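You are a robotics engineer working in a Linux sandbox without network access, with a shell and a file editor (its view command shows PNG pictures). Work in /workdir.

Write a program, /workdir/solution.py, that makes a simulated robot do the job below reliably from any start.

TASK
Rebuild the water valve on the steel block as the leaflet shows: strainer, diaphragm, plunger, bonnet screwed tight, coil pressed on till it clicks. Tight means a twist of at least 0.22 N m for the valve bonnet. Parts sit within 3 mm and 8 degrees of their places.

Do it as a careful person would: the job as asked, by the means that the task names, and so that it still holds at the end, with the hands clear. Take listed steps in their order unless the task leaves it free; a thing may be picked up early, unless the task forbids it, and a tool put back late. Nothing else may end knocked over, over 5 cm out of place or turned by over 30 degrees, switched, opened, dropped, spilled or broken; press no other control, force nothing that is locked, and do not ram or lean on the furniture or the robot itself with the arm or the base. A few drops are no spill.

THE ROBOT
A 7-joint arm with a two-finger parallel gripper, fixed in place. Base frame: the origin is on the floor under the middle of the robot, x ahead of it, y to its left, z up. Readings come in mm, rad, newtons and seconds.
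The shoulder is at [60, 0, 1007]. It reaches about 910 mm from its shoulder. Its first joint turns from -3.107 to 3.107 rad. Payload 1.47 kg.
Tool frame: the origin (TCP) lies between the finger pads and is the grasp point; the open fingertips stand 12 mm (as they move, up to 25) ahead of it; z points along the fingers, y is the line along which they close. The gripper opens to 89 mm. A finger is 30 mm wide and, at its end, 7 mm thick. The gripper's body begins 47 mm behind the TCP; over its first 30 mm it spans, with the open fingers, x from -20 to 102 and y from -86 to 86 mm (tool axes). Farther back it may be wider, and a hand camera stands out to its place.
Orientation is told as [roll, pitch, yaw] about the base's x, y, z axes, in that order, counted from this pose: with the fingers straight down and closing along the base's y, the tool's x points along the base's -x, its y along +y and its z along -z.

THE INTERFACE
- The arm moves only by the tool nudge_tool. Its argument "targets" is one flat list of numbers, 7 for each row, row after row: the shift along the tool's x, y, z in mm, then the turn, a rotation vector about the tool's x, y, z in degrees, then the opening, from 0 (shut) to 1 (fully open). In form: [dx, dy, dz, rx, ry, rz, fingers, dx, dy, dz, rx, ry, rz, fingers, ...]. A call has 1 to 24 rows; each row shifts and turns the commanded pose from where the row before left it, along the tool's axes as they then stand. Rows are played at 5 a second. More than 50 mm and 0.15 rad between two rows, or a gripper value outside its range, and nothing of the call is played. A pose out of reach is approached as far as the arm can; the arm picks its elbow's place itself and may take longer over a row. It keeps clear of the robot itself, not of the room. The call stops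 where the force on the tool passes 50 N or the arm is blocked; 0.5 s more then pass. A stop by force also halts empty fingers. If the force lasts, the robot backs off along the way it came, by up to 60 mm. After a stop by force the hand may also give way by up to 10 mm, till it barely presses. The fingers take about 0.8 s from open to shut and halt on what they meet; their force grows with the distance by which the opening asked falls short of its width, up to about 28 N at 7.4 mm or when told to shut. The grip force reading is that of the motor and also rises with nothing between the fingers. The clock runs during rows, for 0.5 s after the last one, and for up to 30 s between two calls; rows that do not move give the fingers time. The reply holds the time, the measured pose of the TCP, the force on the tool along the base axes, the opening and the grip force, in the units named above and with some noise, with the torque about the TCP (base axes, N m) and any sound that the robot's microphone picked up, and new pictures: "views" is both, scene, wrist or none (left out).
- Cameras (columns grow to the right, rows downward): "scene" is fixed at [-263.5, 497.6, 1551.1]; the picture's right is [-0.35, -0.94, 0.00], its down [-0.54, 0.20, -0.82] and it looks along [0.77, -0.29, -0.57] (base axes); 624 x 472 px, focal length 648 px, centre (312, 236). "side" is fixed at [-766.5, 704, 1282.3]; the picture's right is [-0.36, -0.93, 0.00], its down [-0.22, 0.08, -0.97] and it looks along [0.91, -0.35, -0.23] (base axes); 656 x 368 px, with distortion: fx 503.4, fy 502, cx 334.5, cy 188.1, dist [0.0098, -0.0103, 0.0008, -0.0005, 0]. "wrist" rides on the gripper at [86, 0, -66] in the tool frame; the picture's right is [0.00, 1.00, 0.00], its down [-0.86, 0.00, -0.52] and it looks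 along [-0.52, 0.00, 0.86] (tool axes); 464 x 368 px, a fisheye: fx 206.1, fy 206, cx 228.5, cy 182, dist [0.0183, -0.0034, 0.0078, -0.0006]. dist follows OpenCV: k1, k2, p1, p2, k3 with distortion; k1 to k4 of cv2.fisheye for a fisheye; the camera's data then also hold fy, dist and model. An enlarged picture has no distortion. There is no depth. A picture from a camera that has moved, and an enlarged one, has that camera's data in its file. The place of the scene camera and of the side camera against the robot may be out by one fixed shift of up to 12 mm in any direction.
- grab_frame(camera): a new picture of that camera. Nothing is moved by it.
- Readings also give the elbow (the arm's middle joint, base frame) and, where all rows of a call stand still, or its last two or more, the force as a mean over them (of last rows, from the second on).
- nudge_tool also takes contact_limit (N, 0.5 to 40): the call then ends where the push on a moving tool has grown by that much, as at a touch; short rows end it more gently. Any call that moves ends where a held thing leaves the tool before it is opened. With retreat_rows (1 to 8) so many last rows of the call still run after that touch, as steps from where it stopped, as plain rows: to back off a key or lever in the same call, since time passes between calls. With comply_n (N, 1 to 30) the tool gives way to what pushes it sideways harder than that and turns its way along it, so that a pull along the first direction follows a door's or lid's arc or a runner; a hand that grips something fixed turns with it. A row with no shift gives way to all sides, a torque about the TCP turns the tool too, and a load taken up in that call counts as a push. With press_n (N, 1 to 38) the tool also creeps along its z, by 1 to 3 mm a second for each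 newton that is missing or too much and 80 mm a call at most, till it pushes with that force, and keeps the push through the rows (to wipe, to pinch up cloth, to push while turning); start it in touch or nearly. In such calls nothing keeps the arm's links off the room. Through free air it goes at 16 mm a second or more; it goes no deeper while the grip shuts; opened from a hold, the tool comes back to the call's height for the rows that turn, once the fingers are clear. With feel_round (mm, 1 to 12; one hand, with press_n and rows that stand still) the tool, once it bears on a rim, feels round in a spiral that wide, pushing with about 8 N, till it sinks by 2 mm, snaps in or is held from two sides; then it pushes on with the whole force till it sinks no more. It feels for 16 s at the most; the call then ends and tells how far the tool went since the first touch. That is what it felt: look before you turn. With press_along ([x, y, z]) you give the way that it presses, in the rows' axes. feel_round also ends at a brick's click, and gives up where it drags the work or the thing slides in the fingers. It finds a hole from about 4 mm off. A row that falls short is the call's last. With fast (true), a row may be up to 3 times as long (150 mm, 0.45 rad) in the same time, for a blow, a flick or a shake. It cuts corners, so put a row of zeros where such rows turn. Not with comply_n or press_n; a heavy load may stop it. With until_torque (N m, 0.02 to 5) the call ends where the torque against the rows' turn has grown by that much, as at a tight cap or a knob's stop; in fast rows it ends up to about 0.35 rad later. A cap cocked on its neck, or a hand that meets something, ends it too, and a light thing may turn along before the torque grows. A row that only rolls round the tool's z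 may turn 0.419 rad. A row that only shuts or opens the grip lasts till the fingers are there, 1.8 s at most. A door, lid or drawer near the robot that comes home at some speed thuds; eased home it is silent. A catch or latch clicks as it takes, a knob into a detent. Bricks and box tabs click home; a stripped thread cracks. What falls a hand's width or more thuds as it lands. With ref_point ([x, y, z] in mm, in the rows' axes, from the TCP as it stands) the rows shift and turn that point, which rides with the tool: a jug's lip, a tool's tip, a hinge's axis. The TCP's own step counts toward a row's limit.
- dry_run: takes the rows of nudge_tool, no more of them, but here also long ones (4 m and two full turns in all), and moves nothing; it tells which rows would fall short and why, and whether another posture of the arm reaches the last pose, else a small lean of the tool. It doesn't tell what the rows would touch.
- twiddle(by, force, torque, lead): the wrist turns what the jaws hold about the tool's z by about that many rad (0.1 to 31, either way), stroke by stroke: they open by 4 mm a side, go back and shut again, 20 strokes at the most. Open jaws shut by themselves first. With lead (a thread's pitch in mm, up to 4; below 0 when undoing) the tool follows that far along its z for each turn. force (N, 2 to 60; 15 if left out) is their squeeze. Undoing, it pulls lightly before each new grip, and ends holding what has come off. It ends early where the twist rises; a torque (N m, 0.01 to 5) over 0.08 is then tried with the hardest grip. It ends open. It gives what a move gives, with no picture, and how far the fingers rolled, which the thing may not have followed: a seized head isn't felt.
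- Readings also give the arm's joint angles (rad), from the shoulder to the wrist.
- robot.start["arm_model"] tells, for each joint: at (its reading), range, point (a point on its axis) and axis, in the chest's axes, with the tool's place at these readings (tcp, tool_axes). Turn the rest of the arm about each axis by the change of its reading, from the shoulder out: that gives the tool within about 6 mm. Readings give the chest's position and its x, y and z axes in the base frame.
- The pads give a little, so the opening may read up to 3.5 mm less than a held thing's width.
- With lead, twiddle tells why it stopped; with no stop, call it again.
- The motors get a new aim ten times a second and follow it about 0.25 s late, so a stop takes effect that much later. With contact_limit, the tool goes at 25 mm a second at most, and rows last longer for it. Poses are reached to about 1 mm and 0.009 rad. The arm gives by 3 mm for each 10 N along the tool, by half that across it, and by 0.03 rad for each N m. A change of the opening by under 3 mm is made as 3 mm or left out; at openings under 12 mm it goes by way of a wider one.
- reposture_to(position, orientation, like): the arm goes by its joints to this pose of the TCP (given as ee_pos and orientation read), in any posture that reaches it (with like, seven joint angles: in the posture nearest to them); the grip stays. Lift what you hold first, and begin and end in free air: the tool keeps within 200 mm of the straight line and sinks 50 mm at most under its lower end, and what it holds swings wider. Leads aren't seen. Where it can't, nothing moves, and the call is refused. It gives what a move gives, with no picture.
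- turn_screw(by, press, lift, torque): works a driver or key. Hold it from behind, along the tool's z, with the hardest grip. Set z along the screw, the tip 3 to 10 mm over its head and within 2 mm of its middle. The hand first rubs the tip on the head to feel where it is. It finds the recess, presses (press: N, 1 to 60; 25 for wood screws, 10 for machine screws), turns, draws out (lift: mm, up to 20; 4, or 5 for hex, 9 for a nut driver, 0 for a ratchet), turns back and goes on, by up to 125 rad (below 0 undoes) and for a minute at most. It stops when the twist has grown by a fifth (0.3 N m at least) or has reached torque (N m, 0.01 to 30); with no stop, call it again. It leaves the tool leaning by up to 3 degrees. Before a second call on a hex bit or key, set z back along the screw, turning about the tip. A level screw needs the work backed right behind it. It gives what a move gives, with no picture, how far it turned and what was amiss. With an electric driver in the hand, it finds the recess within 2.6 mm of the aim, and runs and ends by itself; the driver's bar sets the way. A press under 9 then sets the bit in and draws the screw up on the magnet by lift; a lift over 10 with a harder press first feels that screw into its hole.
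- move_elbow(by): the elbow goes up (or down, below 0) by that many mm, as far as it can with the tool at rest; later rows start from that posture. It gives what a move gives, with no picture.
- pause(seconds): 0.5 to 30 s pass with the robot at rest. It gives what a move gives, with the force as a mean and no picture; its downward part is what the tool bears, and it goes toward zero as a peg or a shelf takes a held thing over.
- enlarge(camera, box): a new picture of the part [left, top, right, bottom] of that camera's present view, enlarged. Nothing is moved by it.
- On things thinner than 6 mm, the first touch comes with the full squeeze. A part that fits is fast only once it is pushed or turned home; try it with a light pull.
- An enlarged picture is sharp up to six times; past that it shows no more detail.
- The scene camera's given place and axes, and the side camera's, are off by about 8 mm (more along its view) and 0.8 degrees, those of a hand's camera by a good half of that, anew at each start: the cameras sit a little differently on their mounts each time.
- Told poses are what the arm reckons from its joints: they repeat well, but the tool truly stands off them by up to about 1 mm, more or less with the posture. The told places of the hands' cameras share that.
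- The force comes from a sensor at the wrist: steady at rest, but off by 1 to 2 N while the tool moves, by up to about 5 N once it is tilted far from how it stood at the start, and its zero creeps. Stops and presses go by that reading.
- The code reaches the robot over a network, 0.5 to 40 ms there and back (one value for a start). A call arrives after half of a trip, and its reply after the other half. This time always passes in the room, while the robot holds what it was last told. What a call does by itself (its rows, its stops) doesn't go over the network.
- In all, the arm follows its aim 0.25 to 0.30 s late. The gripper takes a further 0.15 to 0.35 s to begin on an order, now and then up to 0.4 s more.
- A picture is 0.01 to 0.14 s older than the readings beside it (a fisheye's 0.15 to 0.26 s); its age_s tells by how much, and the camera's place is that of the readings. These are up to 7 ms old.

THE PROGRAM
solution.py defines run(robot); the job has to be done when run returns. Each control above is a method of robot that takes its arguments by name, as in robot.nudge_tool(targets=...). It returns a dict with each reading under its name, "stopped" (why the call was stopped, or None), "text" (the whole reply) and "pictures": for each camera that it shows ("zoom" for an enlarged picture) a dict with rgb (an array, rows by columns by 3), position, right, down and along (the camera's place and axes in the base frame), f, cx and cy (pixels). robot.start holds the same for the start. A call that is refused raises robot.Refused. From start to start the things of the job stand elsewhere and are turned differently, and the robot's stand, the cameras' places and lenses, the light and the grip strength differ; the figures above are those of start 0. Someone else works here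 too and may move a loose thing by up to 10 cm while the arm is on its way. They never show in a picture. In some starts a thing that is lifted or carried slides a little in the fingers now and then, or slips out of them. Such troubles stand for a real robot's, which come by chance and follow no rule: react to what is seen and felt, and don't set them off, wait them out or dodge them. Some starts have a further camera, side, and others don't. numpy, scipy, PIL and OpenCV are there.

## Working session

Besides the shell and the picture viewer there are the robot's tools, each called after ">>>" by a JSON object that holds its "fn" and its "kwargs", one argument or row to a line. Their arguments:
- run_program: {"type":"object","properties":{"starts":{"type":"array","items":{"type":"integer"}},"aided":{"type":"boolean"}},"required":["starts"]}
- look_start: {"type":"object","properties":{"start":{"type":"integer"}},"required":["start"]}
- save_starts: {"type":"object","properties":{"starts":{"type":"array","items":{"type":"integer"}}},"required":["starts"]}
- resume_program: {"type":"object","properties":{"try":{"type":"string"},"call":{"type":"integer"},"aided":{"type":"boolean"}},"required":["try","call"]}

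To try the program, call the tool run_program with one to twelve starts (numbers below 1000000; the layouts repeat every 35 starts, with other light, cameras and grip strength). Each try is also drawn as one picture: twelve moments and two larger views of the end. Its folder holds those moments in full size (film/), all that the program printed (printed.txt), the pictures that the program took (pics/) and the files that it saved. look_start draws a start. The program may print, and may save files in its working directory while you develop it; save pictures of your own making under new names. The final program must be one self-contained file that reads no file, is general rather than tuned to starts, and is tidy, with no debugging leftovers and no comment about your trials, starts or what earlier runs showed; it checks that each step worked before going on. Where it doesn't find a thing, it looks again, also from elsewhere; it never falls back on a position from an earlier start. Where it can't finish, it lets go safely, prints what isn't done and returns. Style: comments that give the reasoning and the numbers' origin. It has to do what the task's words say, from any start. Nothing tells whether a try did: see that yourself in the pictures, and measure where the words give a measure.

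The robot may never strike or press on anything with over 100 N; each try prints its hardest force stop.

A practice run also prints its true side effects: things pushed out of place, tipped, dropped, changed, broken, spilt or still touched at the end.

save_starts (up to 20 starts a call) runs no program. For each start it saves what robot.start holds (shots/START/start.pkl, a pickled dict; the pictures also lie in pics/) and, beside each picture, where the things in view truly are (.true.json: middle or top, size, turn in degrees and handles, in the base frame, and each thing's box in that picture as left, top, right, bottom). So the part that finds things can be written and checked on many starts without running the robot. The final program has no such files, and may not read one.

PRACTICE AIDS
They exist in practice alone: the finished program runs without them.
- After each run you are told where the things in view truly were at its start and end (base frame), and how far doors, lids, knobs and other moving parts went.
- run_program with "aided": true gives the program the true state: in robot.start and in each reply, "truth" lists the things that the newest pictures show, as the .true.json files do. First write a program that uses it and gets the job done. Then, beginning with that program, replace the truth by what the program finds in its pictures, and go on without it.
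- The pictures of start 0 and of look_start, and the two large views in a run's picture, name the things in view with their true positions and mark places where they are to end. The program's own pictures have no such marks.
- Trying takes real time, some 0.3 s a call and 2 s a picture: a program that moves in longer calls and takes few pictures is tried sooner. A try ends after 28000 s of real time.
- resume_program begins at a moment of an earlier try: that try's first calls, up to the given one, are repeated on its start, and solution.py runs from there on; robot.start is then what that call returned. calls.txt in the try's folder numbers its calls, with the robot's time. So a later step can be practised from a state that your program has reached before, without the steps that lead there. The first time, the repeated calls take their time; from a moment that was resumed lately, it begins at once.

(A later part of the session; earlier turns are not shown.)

View /workdir/runs/032_start5/film.png

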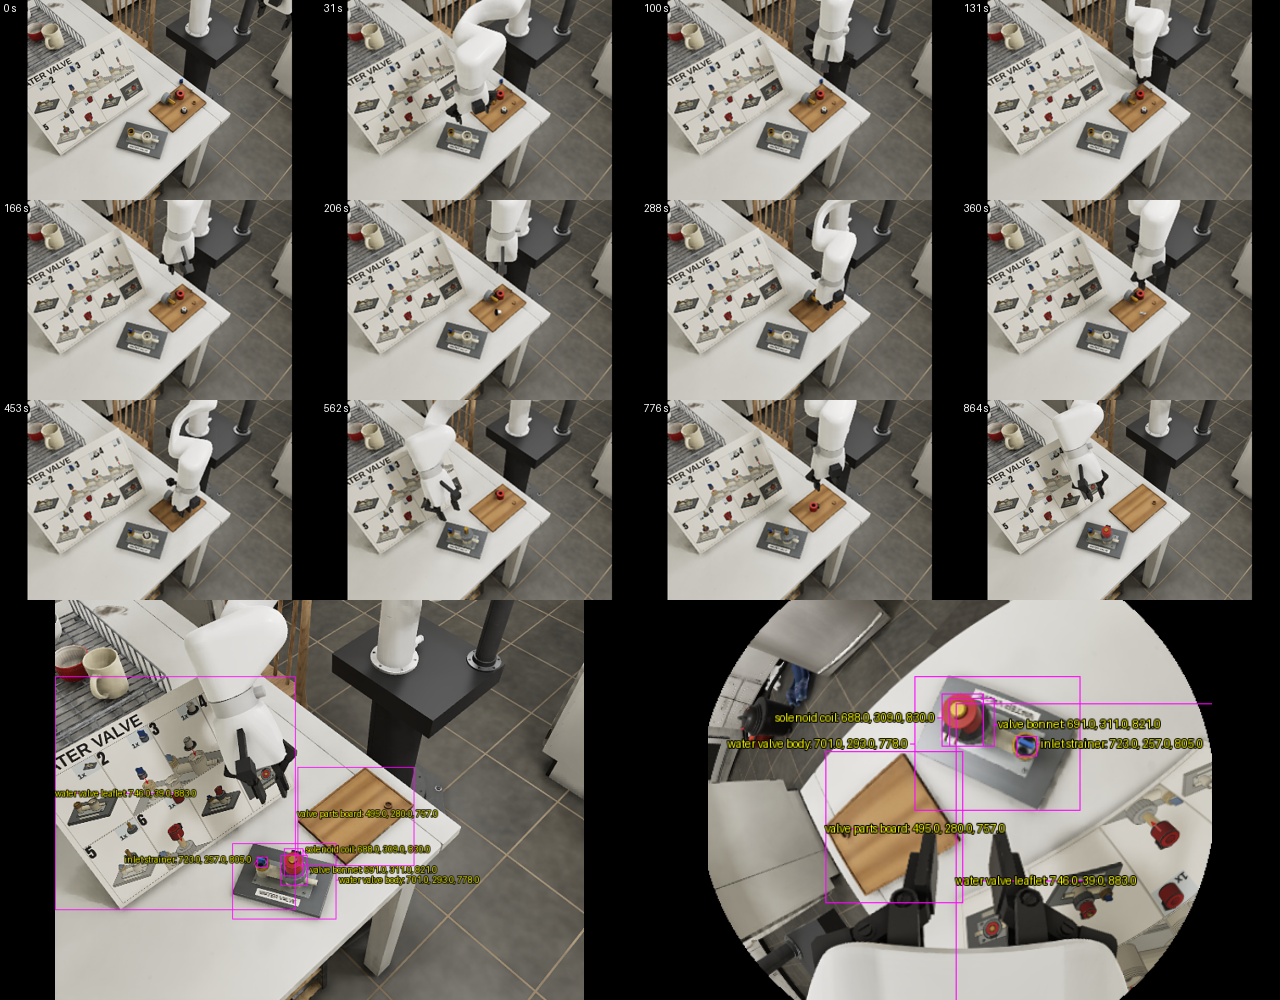

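```bash
cd /workdir && ls src dev runs | head -120 && wc -l src/*.py && cat build.sh
```

```text
dev:
base.py
body.json
e1.py
e2.py
e3.py
e4.py
e5.py
e6.py
e7.py
ed.py
exp1.py
hook_topple.py
lay.py
lib.py
m1.py
m2.py
m3.py
m4.py
m5.py
m6.py
m7.py
m8.py
mdbg.py
meas.py
mock.py
mont.py
pm.py
show.py
sol_clean_028.py
sol_dbg_021.py
sol_dbg_024.py
sol_dbg_026.py
sol_dbg_027.py
src_024
src_031
t1.py
t10.py
t11.py
t12.py
t13.py
t14.py
t15.py
t16.py
t17.py
t18.py
t19.py
t2.py
t3.py
t30.py
t31.py
t32.py
t33.py
t34.py
t35.py
t36.py
t37.py
t38.py
t39.py
t4.py
t40.py
t41.py
t42.py
t43.py
t44.py
t45.py
t5.py
t6.py
t7.py
t8.py
t9.py
tail.py
tail2.py

runs:
003_start1
004_start0
005_start19
005_start3
006_start19
007_start19
008_start19
009_start19
010_start19
011_start19
012_start19
013_start19
014_start19
015_start19
016_start19
017_start3
017_start30
018_start0
018_start19
019_start19
020_start0
021_start1
021_start2
021_start3
021_start4
021_start5
021_start6
021_start7
021_start8
022_start4
023_start1
023_start10
023_start11
023_start12
023_start13
023_start14
023_start15
023_start16
023_start17
023_start3
023_start4
023_start9
024_start1
024_start10
024_start11
   218 src/1_geometry.py
   153 src/2_models.py
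   298 src/3_vision.py
   156 src/4_arm.py
   285 src/5_bench.py
   268 src/6_finder.py
   312 src/7_hands.py
   277 src/8_job.py
  1967 total
#!/bin/bash
cd /workdir; python3 - "$@" <<'P'
import glob,sys
fs=sorted(glob.glob('src/[1-9]_*.py'))
if 'dbg' in sys.argv: fs+=['dev/tail.py','dev/tail2.py']
open('solution.py','w').write('\n\n\n'.join(open(f).read().strip('\n') for f in fs)+'\n')
P
python3 -c "import solution" 
```

```bash
cd /workdir && cat src/1_*.py src/2_*.py
```

```text
"""Rebuilds the water valve: strainer, diaphragm, plunger, bonnet and coil.

Every thing is a small model made of tubes and boxes. It is found by searching
pictures for the model's edges and measured by fitting those edges. The same
models keep the hand and the arm clear of everything that is not being handled.

Lengths are in mm, angles in rad, forces in N. A pose is a 4 x 4 matrix, in the
base frame unless its name says otherwise.
"""
from contextlib import suppress
from functools import partial
from itertools import chain, product

import cv2
import numpy as np
from numpy.linalg import inv, norm
from scipy.spatial import cKDTree
from scipy.spatial.transform import Rotation

DEG = np.pi / 180
UP = np.array([0.0, 0.0, 1.0])
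FINGERS_DOWN = np.diag([-1.0, 1.0, -1.0])  # the tool's axes at orientation zero


class GiveUp(Exception):
    """The job cannot be finished; the message says why."""


class Upset(Exception):
    """A step went wrong in a way that a fresh look and another go may mend."""


# ---------------------------------------------------------------- poses

def turn(x=0.0, y=0.0, z=0.0):
    """The pose that turns by the rotation vector (x, y, z)."""
    pose = np.eye(4)
    pose[:3, :3] = cv2.Rodrigues(np.array([x, y, z], float))[0]
    return pose


def shift(x=0.0, y=0.0, z=0.0):
    pose = np.eye(4)
    pose[:3, 3] = x, y, z
    return pose


def pose_of(position, axes=np.eye(3)):
    pose = shift(*position)
    pose[:3, :3] = axes
    return pose


def nudged(six):
    """The pose made of a shift (first three) and a rotation vector (last three)."""
    return shift(*six[:3]) @ turn(*six[3:])


def rotvec(pose):
    return Rotation.from_matrix(pose[:3, :3]).as_rotvec()


def carry(pose, points):
    return points @ pose[:3, :3].T + pose[:3, 3]


def unit(vectors):
    return vectors / np.maximum(norm(vectors, axis=-1, keepdims=True), 1e-9)


def midway(values):
    return (values.min() + values.max()) / 2


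def wrap(angle, period=2 * np.pi):
    return (angle + period / 2) % period - period / 2


def heading(vector):
    return np.arctan2(vector[1], vector[0])


def tilt_of(pose):
    """How far the pose's z axis stands from upright."""
    return np.arccos(np.clip(pose[2, 2], -1, 1))


def circle(count):
    return np.arange(count) * 2 * np.pi / count


def grid(reach, step):
    """Level offsets on a square grid that covers +-reach."""
    ticks = np.arange(-reach + step / 2, reach, step)
    return np.array([(x, y, 0.0) for x in ticks for y in ticks])


# ---------------------------------------------------------------- solids

SKIN = 0.25  # a line of sight that grazes a solid by less than this still passes


def slab_span(start, way, low, high):
    """The stretch of start + t * way that lies between low and high."""
    way = np.where(np.abs(way) < 1e-9, 1e-9, way)
    a, b = (low - start) / way, (high - start) / way
    return np.minimum(a, b), np.maximum(a, b)


class Box:
    def __init__(self, xs, ys, zs):
        self.low, self.high = np.sort(np.array([xs, ys, zs], float), axis=1).T

    def hides(self, points, ways):
        first, last = slab_span(points, ways, self.low + SKIN, self.high - SKIN)
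        return np.maximum(first.max(1), 0) < np.minimum(last.min(1), 1)

    def distance(self, points):
        out = np.maximum(self.low - points, points - self.high)
        return norm(np.maximum(out, 0), axis=-1) + np.minimum(out.max(-1), 0)

    def surface(self, step):
        ticks = [np.linspace(a, b, int((b - a) / step) + 2) for a, b in zip(self.low, self.high)]
        points = np.stack(np.meshgrid(*ticks), -1).reshape(-1, 3)
        return points[self.distance(points) > -1e-6]


class Tube:
    """An upright cylinder about (x, 0), hollow if it has a bore."""

    def __init__(self, radius, zs, bore=0.0, x=0.0):
        self.radius, self.zs, self.bore, self.axis = radius, zs, bore, np.array([x, 0.0])

    def span_within(self, radius, points, ways):
        off, ways = points[:, :2] - self.axis, ways[:, :2]
        square = (ways ** 2).sum(1) + 1e-9
        nearest = -(off * ways).sum(1) / square
        half = np.sqrt(np.maximum(nearest ** 2 - ((off ** 2).sum(1) - radius ** 2) / square, 0))
        return nearest - half, nearest + half

    def hides(self, points, ways):
        first, last = slab_span(points[:, 2], ways[:, 2], self.zs[0] + SKIN, self.zs[1] - SKIN)
        enters, leaves = self.span_within(self.radius - SKIN, points, ways)
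        first, last = np.maximum(np.maximum(first, enters), 0), np.minimum(np.minimum(last, leaves), 1)
        if not self.bore:
            return first < last
        enters, leaves = self.span_within(self.bore + SKIN, points, ways)
        return (first < last) & ((first < enters) | (last > leaves))

    def distance(self, points):
        aside = norm(points[..., :2] - self.axis, axis=-1) - self.radius
        along = np.maximum(self.zs[0] - points[..., 2], points[..., 2] - self.zs[1])
        return np.hypot(np.maximum(aside, 0), np.maximum(along, 0)) + np.minimum(np.maximum(aside, along), 0)

    def surface(self, step):
        heights = np.linspace(*self.zs, int((self.zs[1] - self.zs[0]) / step) + 2)
        return np.vstack([ring(self.radius, z, self.axis[0], step)[:, :3] for z in heights])


# An edge is a table of samples: three columns for a point, three for the edge's direction there.

def ring(radius, z, x=0.0, step=2.0):
    angles = circle(max(16, int(2 * np.pi * radius / step)))
    cos, sin = np.cos(angles), np.sin(angles)
    return np.c_[x + radius * cos, radius * sin, z + 0 * cos, -sin, cos, 0 * cos]


def line(a, b, step=2.0):
    a, b = np.array(a, float), np.array(b, float)
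    count = max(2, int(norm(b - a) / step))
    along = (np.arange(count) + 1.0) / (count + 1)  # corners are left out: they have no direction
    return np.c_[a + along[:, None] * (b - a), np.tile(unit(b - a), (count, 1))]


def rectangle(xs, ys, z, step=2.0):
    corners = [(xs[0], ys[0], z), (xs[1], ys[0], z), (xs[1], ys[1], z), (xs[0], ys[1], z)]
    return np.vstack([line(corners[i - 1], corners[i], step) for i in range(4)])


def box_edges(xs, ys, zs):
    posts = [line((x, y, zs[0]), (x, y, zs[1])) for x in xs for y in ys]
    return np.vstack(posts + [rectangle(xs, ys, z) for z in zs])


class Thing:
    """Solids and their visible edges, in the thing's own frame, and where it is (None: not known)."""

    def __init__(self, name, solids, edges=(), walls=(), pose=None):
        self.name, self.solids, self.walls, self.pose = name, solids, walls, pose
        self.edges = np.vstack([np.zeros((0, 6)), *edges])
        self.squeeze = 1.0  # a soft thing is narrower along its y while it is held

    def hides(self, points, eye, pose=None):
        back = inv(self.pose if pose is None else pose)
        points = carry(back, points)
        ways = carry(back, eye) - points
        return np.any([solid.hides(points, ways) for solid in self.solids], axis=0)

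    def distance(self, points):
        points = carry(inv(self.pose), points)
        return np.min([solid.distance(points) for solid in self.solids], axis=0)

    def outline(self, pose, eye, others=()):
        """The edge samples that show from eye, with the two sides of each round wall."""
        own_eye = carry(inv(pose), eye)
        edges = [self.edges]
        for radius, low, high in self.walls:
            spread = np.arccos(min(1.0, radius / max(norm(own_eye[:2]), 1e-6)))
            for angle in heading(own_eye) + spread, heading(own_eye) - spread:
                x, y = radius * np.cos(angle), radius * np.sin(angle)
                edges.append(line((x, y, low), (x, y, high)))
        edges = np.vstack(edges)
        edges = edges[~self.hides(carry(pose, edges[:, :3]), eye, pose)] * np.tile([1, self.squeeze, 1], 2)
        for other in others:
            edges = edges[~other.hides(carry(pose, edges[:, :3]), eye)]
        return edges


# ---------------------------------------------------------------- the things
# Sizes are the parts' own, measured in close pictures to about 0.2 mm.

INLET_X, CHAMBER_X = -42.0, 20.0
BOARD_SIZE, BOARD_FLOOR, BOARD_RIM = (200.0, 140.0), 8.0, 14.0


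def valve_body():
    """Origin under the middle of the steel block, x towards the outlet, the label at -y."""
    solids = [Box((-85, 85), (-55, 55), (0, 13)), Box((-56, 56), (-28, 28), (13, 15.7)),
              Box((INLET_X, CHAMBER_X), (-10, 10), (15, 36)), Box((CHAMBER_X, 66), (-6, 6), (24, 36)),
              Tube(18, (15, 44), x=CHAMBER_X), Tube(18, (44, 53), 14.3, CHAMBER_X),
              Tube(13, (15, 42), x=INLET_X), Tube(13, (42, 55), 9.5, INLET_X)]
    edges = [rectangle((-85, 85), (-55, 55), 12.8, 6), rectangle((-42, 42), (-48, -34), 14.2, 4),
             rectangle((-55.9, 55.9), (-27.9, 27.9), 15.7, 5),
             ring(18, 53.2, CHAMBER_X), ring(14.3, 52.7, CHAMBER_X), ring(3.9, 44, CHAMBER_X),
             ring(13, 56, INLET_X), ring(9.5, 54.75, INLET_X), ring(5.9, 42.1, INLET_X)]
    return Thing("valve body", solids, edges)


def parts_board():
    """A tray with a ring-shaped socket on its floor. The ring's edges tell which way round it lies."""
    xs, ys = [(-side / 2, side / 2) for side in BOARD_SIZE]
    rims = [Box((x, x - 4 * np.sign(x)), ys, (0, BOARD_RIM)) for x in xs]
    rims += [Box(xs, (y, y - 4 * np.sign(y)), (0, BOARD_RIM)) for y in ys]
    socket = Box((51.5, 69.5), (-42.5, -24.5), (0, 15))
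    edges = [ring(radius, 15, step=1.5) + (60.5, -33.5, 0, 0, 0, 0) for radius in (6, 9)]
    return Thing("board", [Box(xs, ys, (0, BOARD_FLOOR)), *rims, socket], edges)


class Part(Thing):
    """A valve part. Its origin is the middle of its base and z is its axis.

    seat     its origin in the body's frame when it has been put in
    mouth    the height in that frame at which its base can first meet the valve
    rim      the lowest height in that frame at which its base can be caught on a rim
    grip     from above: (width held, fingertips' height over the base, place on the pads along tool x)
    waists   from the side: (width held, from, to along the axis)
    tips     the angles from upright, in degrees, at which it can also come to rest
    rights   the lean, in degrees, from which it safely rocks upright: well short of its tipping point
    key      the edges that show its turn about z, and repeat the turn after which it looks the same
    soft     whether it flattens in the grip (to a little over half its width) and springs back
    alike    whether its two ends look nearly alike, although only one way up is right
    """

    def __init__(self, name, solids, edges, walls, seat, mouth, rim, grip, waists, tips, rights,
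                 colour=None, key=(), repeat=0.0, soft=False, alike=False):
        super().__init__(name, solids, [*edges, *key], walls)
        self.seat, self.mouth, self.rim, self.grip, self.waists = shift(*seat), mouth, rim, grip, waists
        self.tips, self.rights, self.colour, self.soft, self.alike = tips, rights * DEG, colour, soft, alike
        self.key, self.repeat = Thing("key", solids, key), repeat
        self.skin = np.vstack([solid.surface(4.0) for solid in solids])
        self.height = self.skin[:, 2].max()
        self.size = norm(self.skin - self.height / 2 * UP, axis=1).max()
        self.mirages = []  # places where it seemed to be, but a closer look said no

    def middle(self, pose=None):
        return carry(self.pose if pose is None else pose, self.height / 2 * UP)

    def doubt_at(self, pose):
        """What is taken off a find's share for each time that the part was wrongly seen there."""
        return 0.1 * sum(norm(self.middle(pose) - place) < 10 for place in self.mirages)

    def end_for_end(self, pose):
        return pose @ shift(z=self.height) @ turn(y=np.pi)

    def spins(self, degrees):
        return [turn(z=spin) for spin in np.arange(0, self.repeat or 1e-3, degrees * DEG)]

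    def resting(self, pose):
        """The pose moved so that the part's middle is over the origin and it touches the ground there."""
        return shift(*-self.middle(pose)[:2], -carry(pose, self.skin)[:, 2].min()) @ pose

    def stances(self, tip):
        """The ways to rest on level ground with the axis tipped by so many degrees."""
        lying = 0 < tip < 180
        poses = [self.resting(turn(z=yaw) @ turn(y=tip * DEG) @ spin)
                 for yaw in circle(24 if lying else 1) for spin in self.spins(60 if lying else 20)]
        lowest = min(self.middle(pose)[2] for pose in poses)
        return [pose for pose in poses if self.middle(pose)[2] < lowest + 1]  # it does not balance on its key


def valve_parts():
    """In the leaflet's order. Tab along the body, terminal away from the label: both are yaw 0."""
    tab = (-7.4, 7.4), (-1.95, 1.95), (12.9, 26.4)
    terminal = (-8.9, 8.9), (13, 21.9), (8.1, 23.8)
    pins = [Box((x - 0.4, x + 0.4), (21.9, 28), (13.5, 18.4)) for x in (-5, 5)]
    pin_edges = [line((x, *a), (x, *b), 2.5) for x in (-5.4, -4.6, 4.6, 5.4)
                 for a, b in (((22, 13.5), (28, 13.5)), ((28, 13.5), (28, 18.4)), ((28, 18.4), (22, 18.4)))]
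    strainer = Part(
        "strainer", [Tube(9.1, (0, 12.9)), Box(*tab)],
        [ring(9.1, z) for z in (1.15, 2.8, 10.7, 12.9)], [(9.1, 1, 12.9)],
        seat=(INLET_X, 0, 42), mouth=56, rim=51, grip=(3.9, 16.5, 5), waists=[(18.2, 1, 12.9)],
        tips=(90,), rights=24, colour="blue", key=[box_edges(*tab)], repeat=np.pi)
    diaphragm = Part(
        "diaphragm", [Tube(14, (0, 3.2)), Tube(8, (3, 12.5)), Tube(8, (12.5, 19.5), 5.6)],
        [ring(14, 3), ring(8, 4.1), ring(8, 20.1), ring(5.55, 18.9)], [(8, 4.1, 20)],
        seat=(CHAMBER_X, 0, 44), mouth=54, rim=51, grip=(16, 12.5, 4), waists=[(16, 4, 20), (28, 0, 3.2)],
        tips=(110, 180), rights=48, colour="black", soft=True)
    plunger = Part(
        "plunger", [Tube(5, (1.2, 26.8)), Tube(3.8, (0, 28))],
        [ring(5, z, step=1.5) for z in (1.2, 13.2, 14.8, 26.8)] + [ring(3.8, z) for z in (0, 28)], [(5, 1.2, 26.8)],
        seat=(CHAMBER_X, 0, 57), mouth=64, rim=63, grip=(10, 13, 5), waists=[(10, 1, 26.8)],
        tips=(90,), rights=10)
    bonnet = Part(
        "bonnet", [Tube(22.7, (0, 19), 19), Tube(22.7, (12, 19)), Tube(13, (19, 23)), Tube(7.5, (23, 54.5)),
                   Tube(5.9, (54, 56))],
        [ring(23, 0.3), ring(23, 19.1), ring(13, 23.1), ring(13, 20.1), ring(7.5, 23.1), ring(7.5, 54.5),
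         ring(5.9, 56)], [(23, 0.5, 19), (7.5, 23, 54.5)],
        seat=(CHAMBER_X, 0, 51), mouth=86, rim=54, grip=(46, 8, 0), waists=[(15, 24, 54.5)],
        tips=(90, 113), rights=20)
    coil = Part(
        "coil", [Tube(16, (0.8, 27.2), 9.5), Tube(15.2, (0, 2), 9.5), Tube(15.2, (1.5, 28), 8), Box(*terminal), *pins],
        [ring(16, z) for z in (0.85, 2.85, 25.15, 27.15)] + [ring(9.5, 0), ring(8, 1.5), ring(8, 28)], [(16, 1, 27)],
        seat=(CHAMBER_X, 0, 67.8), mouth=100, rim=75, grip=(32, 9, 0), waists=[(32, 1, 27)],
        tips=(90, 180), rights=28, colour="red", key=[box_edges(*terminal), *pin_edges], repeat=2 * np.pi, alike=True)
    return [strainer, diaphragm, plunger, bonnet, coil]


FULL_OPENING = 88.7
EMPTY = 1.2  # shut fingers with nothing between them read less than this
PAD_HALF = 15.0
CAMERA_AT = np.array([86.0, 0.0, -66.0])


def fingertip(opening):
    """How far the tips stand ahead of the TCP: 55 mm links carry them, 12 mm open and 25 mm shut."""
    return np.sqrt(55 ** 2 - (opening / 2 - 8.9) ** 2) - 30


def finger_boxes(opening):
    """Each finger's pad, its backing, and the link that rises outward from it."""
    boxes, tip = [], fingertip(opening)
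    for side in -1, 1:
        for half, inner, outer, front, back in ((PAD_HALF, 0, 7, 0, 40), (8, 7, 13.5, 9, 50),
                                                (14, 0, 22, 40, 75), (6, 20, 36, 48, 95), (6, 36, 51, 57, 100)):
            ys = side * (opening / 2 + inner), side * (opening / 2 + outer)
            boxes.append(Box((-half, half), ys, (tip - back, tip - front)))
    return boxes


# The gripper's body and flange, the box on its back, the camera and the camera's strut.
HAND_BOXES = [Box((-26, 26), (-52, 52), (-85, -47)), Box((-38, 38), (-53, 53), (-200, -85)),
              Box((-56, -30), (-17, 17), (-120, -83)), Box((74, 108), (-13, 13), (-99, -66)),
              Box((38, 76), (-7, 7), (-128, -90))]
HAND_SKIN = np.vstack([box.surface(22.0) for box in HAND_BOXES])


def hand_skin(opening):
    return np.vstack([HAND_SKIN] + [box.surface(7.0 if i % 5 < 2 else 14.0)
                                    for i, box in enumerate(finger_boxes(opening))])
```

```bash
cd /workdir && cat src/3_*.py src/4_*.py
```

```text
# ---------------------------------------------------------------- pictures

EDGE_BINS = 8


class View:
    """A picture with its camera.

    mend is the hand camera's mounting error, shared by all its views and filled in by the
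    calibration; fingers are what stood in the way when the picture was taken.
    """

    def __init__(self, picture, mend=np.eye(4), fingers=None):
        self.rgb, self.mend, self.fingers = picture["rgb"], mend, [fingers] if fingers else []
        u, _, vt = np.linalg.svd(np.array([picture["right"], picture["down"], picture["along"]], float).T)
        self.told = pose_of(picture["position"], u @ vt)
        self.focal = np.array([picture["f"], picture.get("fy", picture["f"])])
        self.centre = np.array([picture["cx"], picture["cy"]]) - 0.5  # told from the pixel's corner
        self.fisheye = np.array(picture["dist"]) if picture.get("model") == "fisheye" else None
        self.size = np.array(self.rgb.shape[1::-1])
        smooth = cv2.GaussianBlur(self.rgb.astype(np.float32), (0, 0), 0.8)
        self.slopes = [cv2.Sobel(smooth, -1, dx, 1 - dx, scale=1 / 8) for dx in (1, 0)]
        self.steepness = np.sqrt((self.slopes[0] ** 2 + self.slopes[1] ** 2).sum(2))
        self.grain = max(float(np.percentile(self.steepness, 35)), 0.6)  # most of a picture is blank

    @property
    def camera(self):
        return self.told @ self.mend

    @property
    def eye(self):
        return self.camera[:3, 3]

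    def bend(self, angle):
        return 1 + np.polyval(np.r_[self.fisheye[::-1], 0], angle ** 2)

    def project(self, points, camera=None):
        seen = carry(inv(self.camera if camera is None else camera), points)
        if self.fisheye is None:
            return seen[..., :2] / np.maximum(seen[..., 2:], 1.0) * self.focal + self.centre
        aside = norm(seen[..., :2], axis=-1, keepdims=True) + 1e-9
        angle = np.arctan2(aside, seen[..., 2:])
        return seen[..., :2] / aside * angle * self.bend(angle) * self.focal + self.centre

    def rays(self, pixels):
        flat = (np.asarray(pixels, float) - self.centre) / self.focal
        aside = norm(flat, axis=-1, keepdims=True) + 1e-9
        angle = np.arctan(aside) if self.fisheye is None else aside / self.bend(aside / self.bend(aside))
        return np.concatenate([flat / aside * np.sin(angle), np.cos(angle)], -1) @ self.camera[:3, :3].T

    def on_level(self, pixels, height):
        rays = self.rays(pixels)
        return self.eye + rays * (height - self.eye[2]) / np.minimum(rays[..., 2:], -0.05)

    def inside(self, pixels, margin=3):
        return ((pixels >= margin) & (pixels < self.size - 1 - margin)).all(-1)

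    def scale(self, point):
        """Pixels to the mm around a point."""
        pixels = self.project(np.array([point, point + self.camera[:3, 0]]))
        return norm(pixels[1] - pixels[0])

    def traced(self, thing, pose, others=()):
        """A thing's visible edge points (own frame), their pixels, and the edges' normals there."""
        edges = thing.outline(pose, self.eye, [*others, *self.fingers])
        pixels = self.project(carry(pose, edges[:, :3]))
        along = unit(self.project(carry(pose, edges[:, :3] + 0.1 * edges[:, 3:])) - pixels)
        return edges[:, :3], pixels, along[:, ::-1] * (1, -1)

    def slope(self, pixels, ways):
        """The colour's steepness at rows of pixels, each row along its own way."""
        pixels = pixels.astype(np.float32)
        gx, gy = [cv2.remap(s, pixels, None, cv2.INTER_CUBIC) for s in self.slopes]
        return norm(gx * ways[:, None, :1] + gy * ways[:, None, 1:], axis=2)

    def edge_maps(self, slack):
        """For each of EDGE_BINS directions: how well an edge of it shows within slack pixels, 0 to 1.

        Part of the mean over all directions is taken off, or clutter would match everything.
        """
        strength = np.minimum(self.steepness / (8 * self.grain), 1) * (self.steepness > 2.5 * self.grain)
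        kernel = cv2.getStructuringElement(cv2.MORPH_ELLIPSE, (2 * int(slack) + 1,) * 2)
        maps = []
        for angle in circle(EDGE_BINS) / 2:
            share = norm(self.slopes[0] * np.cos(angle) + self.slopes[1] * np.sin(angle), axis=2)
            share /= self.steepness + 1e-6
            maps.append(cv2.dilate((strength * share ** 8).astype(np.float32), kernel))
        maps = np.array([cv2.GaussianBlur(m, (0, 0), 0.3 + slack / 3) for m in maps])
        return maps - 0.5 * maps.mean(0)

    def colour(self, name):
        """Where the picture has this colour, once its bright greys (the table) are made white."""
        rgb = cv2.GaussianBlur(self.rgb.astype(np.float32), (0, 0), 0.7) + 4
        light = rgb.mean(2)
        greys = (np.ptp(rgb, axis=2) < 0.3 * light) & (light > 30)
        bright = greys & (light >= np.percentile(light[greys], 70)) if greys.any() else light > 0
        r, g, b = np.moveaxis(rgb / np.median(rgb[bright], axis=0), 2, 0)
        return {"wood": (b < 0.68 * r) & (g > 0.5 * r) & (g < 0.88 * r) & (b < 0.9 * g) & (r > 0.2),
                "red": (g < 0.48 * r) & (b < 0.52 * r) & (r > 0.2),
                "blue": (r < 0.55 * b) & (g < 0.85 * b) & (b > 0.25),
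                "black": np.maximum(np.maximum(r, g), b) < 0.33}[name]


def search(view, thing, stances, cells, reach, step, others=(), plane=np.eye(3)):
    """Tries a thing at every grid point within reach of each cell, in each stance.

    The grid is level, or spanned by the first two rows of plane. Returns (score, pose) for the
    best try of each cell, the best first. What shows of the thing is worked out once a cell,
    as it hardly changes within one.
    """
    if not len(cells):
        return []
    maps = view.edge_maps(max(1.0, 0.6 * step * view.scale(np.mean(cells, axis=0))))
    offsets, found = grid(reach, step) @ plane, []
    for cell in cells:
        tries = []
        for stance in stances:
            pose = shift(*cell) @ stance
            points, _, normals = view.traced(thing, pose, others)
            if len(points) < 20:
                continue
            some = np.linspace(0, len(points) - 1, min(len(points), 90)).astype(int)
            bins = np.round(np.arctan2(normals[some, 1], normals[some, 0]) * EDGE_BINS / np.pi).astype(int)
            pixels = view.project(carry(pose, points[some]) + offsets[:, None])
            u, v = np.moveaxis(np.clip(np.round(pixels), 0, view.size - 1).astype(int), 2, 0)
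            scores = (maps[bins % EDGE_BINS, v, u] * view.inside(pixels)).mean(1)
            tries.append((scores.max(), shift(*offsets[scores.argmax()]) @ pose))
        found += sorted(tries, key=lambda entry: -entry[0])[:1]
    return sorted(found, key=lambda entry: -entry[0])


class Match:
    """The picture's edges that lie nearest to a thing's, within reach pixels."""

    def __init__(self, view, thing, pose, reach, others=()):
        points, pixels, normals = view.traced(thing, pose, others)
        shown = view.inside(pixels)
        self.view, self.points, self.pixels, self.normals = view, points[shown], pixels[shown], normals[shown]
        self.sought = self.normals
        if not shown.any():
            return
        steps = np.arange(-np.ceil(reach) - 0.5, np.ceil(reach) + 0.6, 0.5)
        probes = self.pixels[:, None] + self.normals[:, None] * steps[:, None]
        across, along = view.slope(probes, self.normals), view.slope(probes, self.normals[:, ::-1] * (1, -1))
        here = across[:, 1:-1]
        peaks = (here > across[:, :-2]) & (here >= across[:, 2:])
        peaks &= (here > 2.5 * view.grain) & (here > 1.8 * along[:, 1:-1])
        worth = peaks * np.sqrt(here) * np.exp(-(steps[1:-1] / reach) ** 2)
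        rows, best = np.arange(len(worth)), worth.argmax(1) + 1
        before, top, after = (across[rows, best + k] for k in (-1, 0, 1))
        offsets = steps[best] + 0.25 * (before - after) / np.minimum(before - 2 * top + after, -1e-6)
        hit = worth.max(1) > 0
        self.pixels = (self.pixels + self.normals * offsets[:, None])[hit]
        self.points, self.normals = self.points[hit], self.normals[hit]

    def misses(self, pose, camera_change=np.eye(4)):
        pixels = self.view.project(carry(pose, self.points), self.view.camera @ camera_change)
        return ((pixels - self.pixels) * self.normals).sum(1)


def evidence(view, thing, pose, others, miss):
    """The count of edge samples found within 0.4 mm, less `miss` for each one that is not.

    Unlike a share, this does not favour a pose that hides its telling edges and so misses nothing.
    """
    match = Match(view, thing, pose, max(1.5, 0.4 * view.scale(pose[:3, 3])), others)
    return len(match.points) - miss * (len(match.sought) - len(match.points))


def adjust(misses, doubt, start, noise):
    """Robust least squares for a few unknowns, each expected within its doubt of zero."""
    values = np.array(start, float)
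    for _ in range(4):
        now = misses(values)
        slopes = np.array([misses(values + 1e-3 * d) - now for d in np.diag(doubt)]).T * 1e3
        # Neighbouring edge samples err together, so four of them count as one.
        weights = 0.25 / (noise ** 2 + now ** 2)
        normal = slopes.T @ (slopes * weights[:, None]) + np.eye(len(values))
        values -= doubt * np.linalg.solve(normal, slopes.T @ (weights * now) + values / doubt)
    return values


def fit(views, thing, guess, doubt, reach, others=(), about=None):
    """Fits a thing's edges, which lie within reach mm of the guess.

    doubt tells how far the guess may be out along and round the axes of the frame `about`
    (the thing's own if left out). Returns the pose and the share of its edges that show there.
    """
    about = guess if about is None else about
    doubt, inner = np.maximum(doubt, 1e-4), inv(about) @ guess
    scales = [view.scale(guess[:3, 3]) for view in views]

    def posed(six):
        return about @ nudged(six) @ inner

    six, fine = np.zeros(6), 0.3 if len(views) == 1 else 0.5  # the arm's error differs from view to view
    for mm in *np.geomspace(reach, fine + 0.05, 5), fine + 0.05:
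        reaches = [max(1.5, mm * scale) for scale in scales]
        matches = [Match(view, thing, posed(six), px, others) for view, px in zip(views, reaches)]
        if sum(len(match.points) for match in matches) < 12:
            return guess, 0.0
        six = adjust(lambda v: np.concatenate([m.misses(posed(v)) for m in matches]), doubt, six,
                     max(0.5, np.mean(reaches) / 3))
    # The share is that of the direction in which it is lowest: one long straight edge proves nothing.
    found = np.vstack([m.normals[np.abs(m.misses(posed(six))) < max(0.8, fine * scale)]
                       for m, scale in zip(matches, scales)])
    sought = np.vstack([match.sought for match in matches])
    shares = np.linalg.eigvals(np.linalg.solve(sought.T @ sought + 2 * np.eye(2), found.T @ found))
    return posed(six), shares.real.min()


def crossing(eyes, points):
    """The point nearest to the lines of sight from each eye through its point."""
    across = [np.eye(3) - np.outer(way, way) for way in unit(np.subtract(points, eyes))]
    return np.linalg.solve(sum(across), sum(a @ eye for a, eye in zip(across, eyes)))


def find_board(view, height=None):
    """The board's pose from its wooden outline, or None. Its known size tells its height if that is not given."""
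    wood = cv2.morphologyEx(view.colour("wood").astype(np.uint8), cv2.MORPH_OPEN, np.ones((2, 2)))
    wood = cv2.morphologyEx(wood, cv2.MORPH_CLOSE, np.ones((3, 3)))
    best, least = None, 0.15
    for contour in cv2.findContours(wood, cv2.RETR_EXTERNAL, cv2.CHAIN_APPROX_NONE)[0]:
        pixels = contour[:, 0].astype(float)
        if cv2.contourArea(contour) < 600 or not view.inside(pixels, 1).all():
            continue
        level = view.eye[2] - 500 if height is None else height + BOARD_RIM - 3
        outline = view.on_level(pixels, level)[:, :2].astype(np.float32)
        middle, sides, angle = cv2.minAreaRect(outline)
        ratios = np.sort(sides)[::-1] / BOARD_SIZE
        top = np.r_[middle, level]
        if height is None:
            top, ratios = view.eye + (top - view.eye) / ratios.mean(), ratios / ratios.mean()
        # A wrong shape, ragged corners and a hollow outline all count against a patch.
        area = sides[0] * sides[1]
        fault = np.abs(ratios - 1).max() + 0.6 * (1 - cv2.contourArea(cv2.convexHull(outline)) / area)
        fault += 0.2 * (1 - cv2.contourArea(outline) / area)
        if fault < least:
            yaw = (angle + 90 * (sides[0] < sides[1])) * DEG
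            best, least = shift(*top - (BOARD_RIM - 3) * UP) @ turn(z=yaw), fault
    return best


def patches(view, pixels):
    """The 9 x 9 grey values round each of the rows of pixels, scaled so that a dot product tells likeness."""
    spots = pixels.astype(np.float32)[:, :, None] + grid(4.5, 1)[:, :2].astype(np.float32)
    grey = cv2.remap(view.rgb.mean(2, dtype=np.float32), spots.reshape(len(spots), -1, 2), None, cv2.INTER_LINEAR)
    grey = grey.reshape(spots.shape[:3])
    return unit(grey - grey.mean(2, keepdims=True))


def stereo_points(first, second):
    """Corners of the first view, each placed along its ray where the second view clearly shows it too."""
    corners = cv2.goodFeaturesToTrack(cv2.cvtColor(first.rgb, cv2.COLOR_RGB2GRAY), 1200, 0.01, 3)
    nearness, points = np.linspace(1 / 2000, 1 / 80, 170), [np.zeros((0, 3))]  # steps of half a pixel
    for here in np.array_split(corners, len(corners) // 100 + 1) if corners is not None else []:
        tries = first.eye + first.rays(here) / nearness[:, None]
        likeness = (patches(first, here) * patches(second, second.project(tries))).sum(2)
        rows, best = np.arange(len(here)), likeness[:, 1:-1].argmax(1) + 1
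        before, top, after = (likeness[rows, best + k] for k in (-1, 0, 1))
        rival = np.where(np.abs(np.arange(len(nearness)) - best[:, None]) > 4, likeness, 0).max(1)
        best = best + 0.5 * np.clip((before - after) / np.minimum(before - 2 * top + after, -1e-6), -1, 1)
        depth = 1 / np.interp(best, np.arange(len(nearness)), nearness)
        clear = (top > 0.88) & (1 - rival > 2.5 * (1 - top))
        points.append((first.eye + first.rays(here[:, 0]) * depth[:, None])[clear])
    points = np.vstack(points)
    return points[~np.any([f.hides(points, view.eye) for view in (first, second) for f in view.fingers], axis=0)]


def leaning_sheet(points, table, eye):
    """The leaflet as a thick slab behind the plane that most of the raised corners share, or None."""
    random, best = np.random.default_rng(0), np.zeros(len(points), bool)
    high = points[:, 2] > table + 75  # lower ones may belong to the valve or its parts
    for _ in range(300 * (high.sum() >= 12)):
        a, b, c = random.choice(points[high], 3, replace=False)
        normal = unit(np.cross(b - a, c - a))
        near = np.abs((points - a) @ normal) < 5
        # Its stand leans it at about 60 degrees.
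        if 0.3 < abs(normal[2]) < 0.7 and near.sum() + near[high].sum() > best.sum() + best[high].sum():
            best = near
    if best.sum() < 25 or best[high].sum() < 12:
        return None
    middle = points[best].mean(0)
    normal = np.linalg.svd(points[best] - middle, full_matrices=False)[2][2]
    normal *= np.sign(normal[2])
    level = unit(np.cross(UP, normal))
    slope = np.cross(normal, level)
    pose = pose_of(middle - slope * (middle[2] - table) / slope[2], np.c_[level, slope, normal])
    along = carry(inv(pose), points[best])[:, 0]
    along = along[np.abs(along - np.median(along)) < 400]
    # It is an A3 sheet whose print ends within 20 mm of its edges. An end close to the camera was
    # seen whole; at a far end the rest of the 420 mm may be hidden. 130 mm behind it take in its stand.
    ends = np.array([along.min(), along.max()])
    seen = np.abs(ends - carry(inv(pose), eye)[0]) < 150
    ends += np.where(seen & ~seen[::-1], 20, max(20, 400 - np.ptp(ends))) * (-1, 1)
    return Thing("leaflet", [Box(ends, (0, 310), (-130, 3))], pose=pose)


# ---------------------------------------------------------------- the arm

class Joints:
    """The arm's own model, to know beforehand where its joints and links would go."""

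    def __init__(self, start):
        model = start["arm_model"]
        self.chest = pose_of(start["chest position"], np.array(start["chest axes"], float).T)
        self.at, self.limits = np.array(model["at"]), np.array(model["range"])
        self.points, self.axes = np.array(model["point"], float), unit(np.array(model["axis"], float))
        self.tool = pose_of(model["tcp"], np.array(model["tool_axes"], float).T)
        self.shoulder = carry(self.chest, self.points[0])
        self.span = norm(self.points[3] - self.points[1]) + norm(self.points[5] - self.points[3])

    def forward(self, angles):
        pose, points, axes = self.chest, [], []
        for point, axis, change in zip(self.points, self.axes, angles - self.at):
            points.append(carry(pose, point))
            axes.append(pose[:3, :3] @ axis)
            step = turn(*axis * change)
            step[:3, 3] = point - step[:3, :3] @ point
            pose = pose @ step
        return pose @ self.tool, np.array(points), np.array(axes)

    def solve(self, angles, goal):
        """The angles and joint places that give this pose with the least change, or None.

        Straight, the arm is neither exact nor stiff, so the last 3 mm of its span stay unused.
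        """
        for _ in range(25):
            tool, points, axes = self.forward(angles)
            # A turn counts as the way that it makes at 250 mm, the hand's length.
            error = np.r_[goal[:3, 3] - tool[:3, 3], 250 * cv2.Rodrigues(goal[:3, :3] @ tool[:3, :3].T)[0][:, 0]]
            if norm(error) < 1:
                return (angles, points) if norm(points[5] - points[1]) < self.span - 3 else None
            slopes = np.c_[np.cross(axes, tool[:3, 3] - points), 250 * axes].T
            change = slopes.T @ np.linalg.solve(slopes @ slopes.T + 25 * np.eye(6), error)
            angles = angles + change * min(1, 0.5 / np.abs(change).max())
        return None

    def allowed(self, angles, spare=0.0):
        """Clear of the joints' ends, and of a straight wrist, through which joints 5 and 7 would spin."""
        within = np.abs(angles - self.limits.mean(1)) < np.ptp(self.limits, axis=1) / 2 - 0.15 - spare
        return within.all() and angles[5] > 0.2 + spare


def split(pose):
    """A tool pose as its yaw and the tilt (a rotation vector in the base's axes) that follows the yaw."""
    z, w = Rotation.from_matrix(pose[:3, :3] @ FINGERS_DOWN).as_quat()[2:]
    yaw = 2 * np.arctan2(z, w)
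    return yaw, rotvec(pose @ inv(tool_pose((0, 0, 0), yaw)))


def tool_pose(position, yaw, tilt=(0, 0, 0)):
    return shift(*position) @ turn(*tilt) @ turn(z=yaw) @ pose_of((0, 0, 0), FINGERS_DOWN)


def between(start, goal, step=35.0, swing=0.14, long_way=False):
    """Poses along the straight line to the goal, at most step mm and swing rad apart."""
    (yaw, tilt), (last_yaw, last_tilt) = split(start), split(goal)
    way, spin = goal[:3, 3] - start[:3, 3], wrap(last_yaw - yaw)
    spin -= 2 * np.pi * np.sign(spin) * long_way
    count = int(max(norm(way) / step, (abs(spin) + norm(last_tilt - tilt)) / swing)) + 1
    return [tool_pose(start[:3, 3] + t * way, yaw + t * spin, tilt + t * (last_tilt - tilt))
            for t in np.arange(1, count + 1) / count]


class Arm:
    """The robot's controls in terms of poses."""

    def __init__(self, robot):
        self.robot, self.joints = robot, Joints(robot.start)
        self.mend, self.heard, self.dropped = np.eye(4), "", False
        self.read(robot.start)
        self.lens = View(robot.start["pictures"]["wrist"])
        self.mount = inv(self.tool) @ self.lens.told
        self.aim, self.opening = self.tool, min(self.width, FULL_OPENING)

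    def read(self, reply):
        axes = Rotation.from_euler("xyz", reply["orientation"]).as_matrix() @ FINGERS_DOWN
        self.tool, self.angles = pose_of(reply["ee_pos"], axes), np.array(reply["joint angles"])
        self.width, self.torque = reply["width"], np.array(reply["ft_torque"])
        self.heard += str(reply.get("heard") or "")
        self.dropped |= "left the tool" in (reply["stopped"] or "")
        return reply["stopped"]

    def play(self, poses, **limits):
        """Goes through the poses. Returns why the arm stopped early, or None."""
        for first in range(0, len(poses), 24):
            rows = []
            for pose in poses[first:first + 24]:
                # The robot rounds each row's shift to 0.1 mm; what that leaves out goes into the next row.
                step = inv(self.aim) @ pose
                shifts, turns = np.round(step[:3, 3], 1), np.round(rotvec(step) / DEG, 2)
                self.aim = self.aim @ nudged([*shifts, *turns * DEG])
                rows += [*shifts, *turns, self.opening / FULL_OPENING]
            stopped = self.read(self.robot.nudge_tool(targets=[float(x) for x in rows], **limits))
            if stopped:
                self.aim = self.tool
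                return stopped
        return None

    def move(self, poses):
        """A move through free air that ends at rest, so that readings and pictures agree."""
        stopped = self.play(poses + poses[-1:] * 2)
        if stopped:
            raise Upset(f"the move was stopped ({stopped})")
        # Rows count from the robot's own aim. Beyond its usual error, that aim is not where ours is.
        gap = inv(self.aim) @ self.tool
        if norm(gap[:3, 3]) > 1.5 or norm(rotvec(gap)) > 0.012:
            self.aim = self.tool

    def feel(self, *goals, force, step=2.0):
        """Creeps through the goals till the push has grown by force. Returns whether it did."""
        poses = [pose for a, b in zip((self.aim, *goals), goals) for pose in between(a, b, step)]
        stopped = self.play(poses, contact_limit=force)
        if stopped and "as much as was asked" not in stopped:
            raise Upset(f"the move was stopped ({stopped})")
        return bool(stopped)

    def raise_elbow(self):
        """Loops of the hand let the elbow drift sideways, and joints 1 and 3 towards their ends."""
        if abs(self.angles[2]) > 0.45 and abs(self.angles[1]) > 0.25:
            with suppress(self.robot.Refused):
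                self.read(self.robot.move_elbow(by=250))
            self.move([self.aim])

    def back_off(self, distance):
        """Draws the hand back along the fingers, as far of the distance as the arm reaches."""
        poses = between(self.aim, self.aim @ shift(z=-distance), 6)
        self.move([self.aim] + [pose for pose in poses if self.joints.solve(self.angles, pose)])

    def corrected(self, goal):
        """The aim that brings the tool, as it now stands off its aim, to the goal."""
        return shift(*self.aim[:3, 3] - self.tool[:3, 3]) @ goal

    def set_opening(self, opening):
        self.opening = float(np.clip(opening, 0, FULL_OPENING))
        self.play([self.aim])

    def view(self, picture):
        return View(picture, self.mend, Thing("fingers", finger_boxes(self.width) + HAND_BOXES[:1], pose=self.tool))

    def look(self):
        return self.view(self.robot.grab_frame(camera="wrist")["pictures"]["wrist"])

    def zoom(self, point, radius):
        """An enlarged picture of what lies within radius of the point."""
        camera = self.tool @ self.mount @ self.mend
        middle = self.lens.project(np.asarray(point), camera)
        half = np.clip(self.lens.focal[0] * radius / norm(point - camera[:3, 3]), 24, 125)
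        middle = np.clip(middle, half, self.lens.size - half)
        box = [int(x) for x in (*middle - half, *middle + half)]
        return self.view(self.robot.enlarge(camera="wrist", box=box)["pictures"]["zoom"])
```

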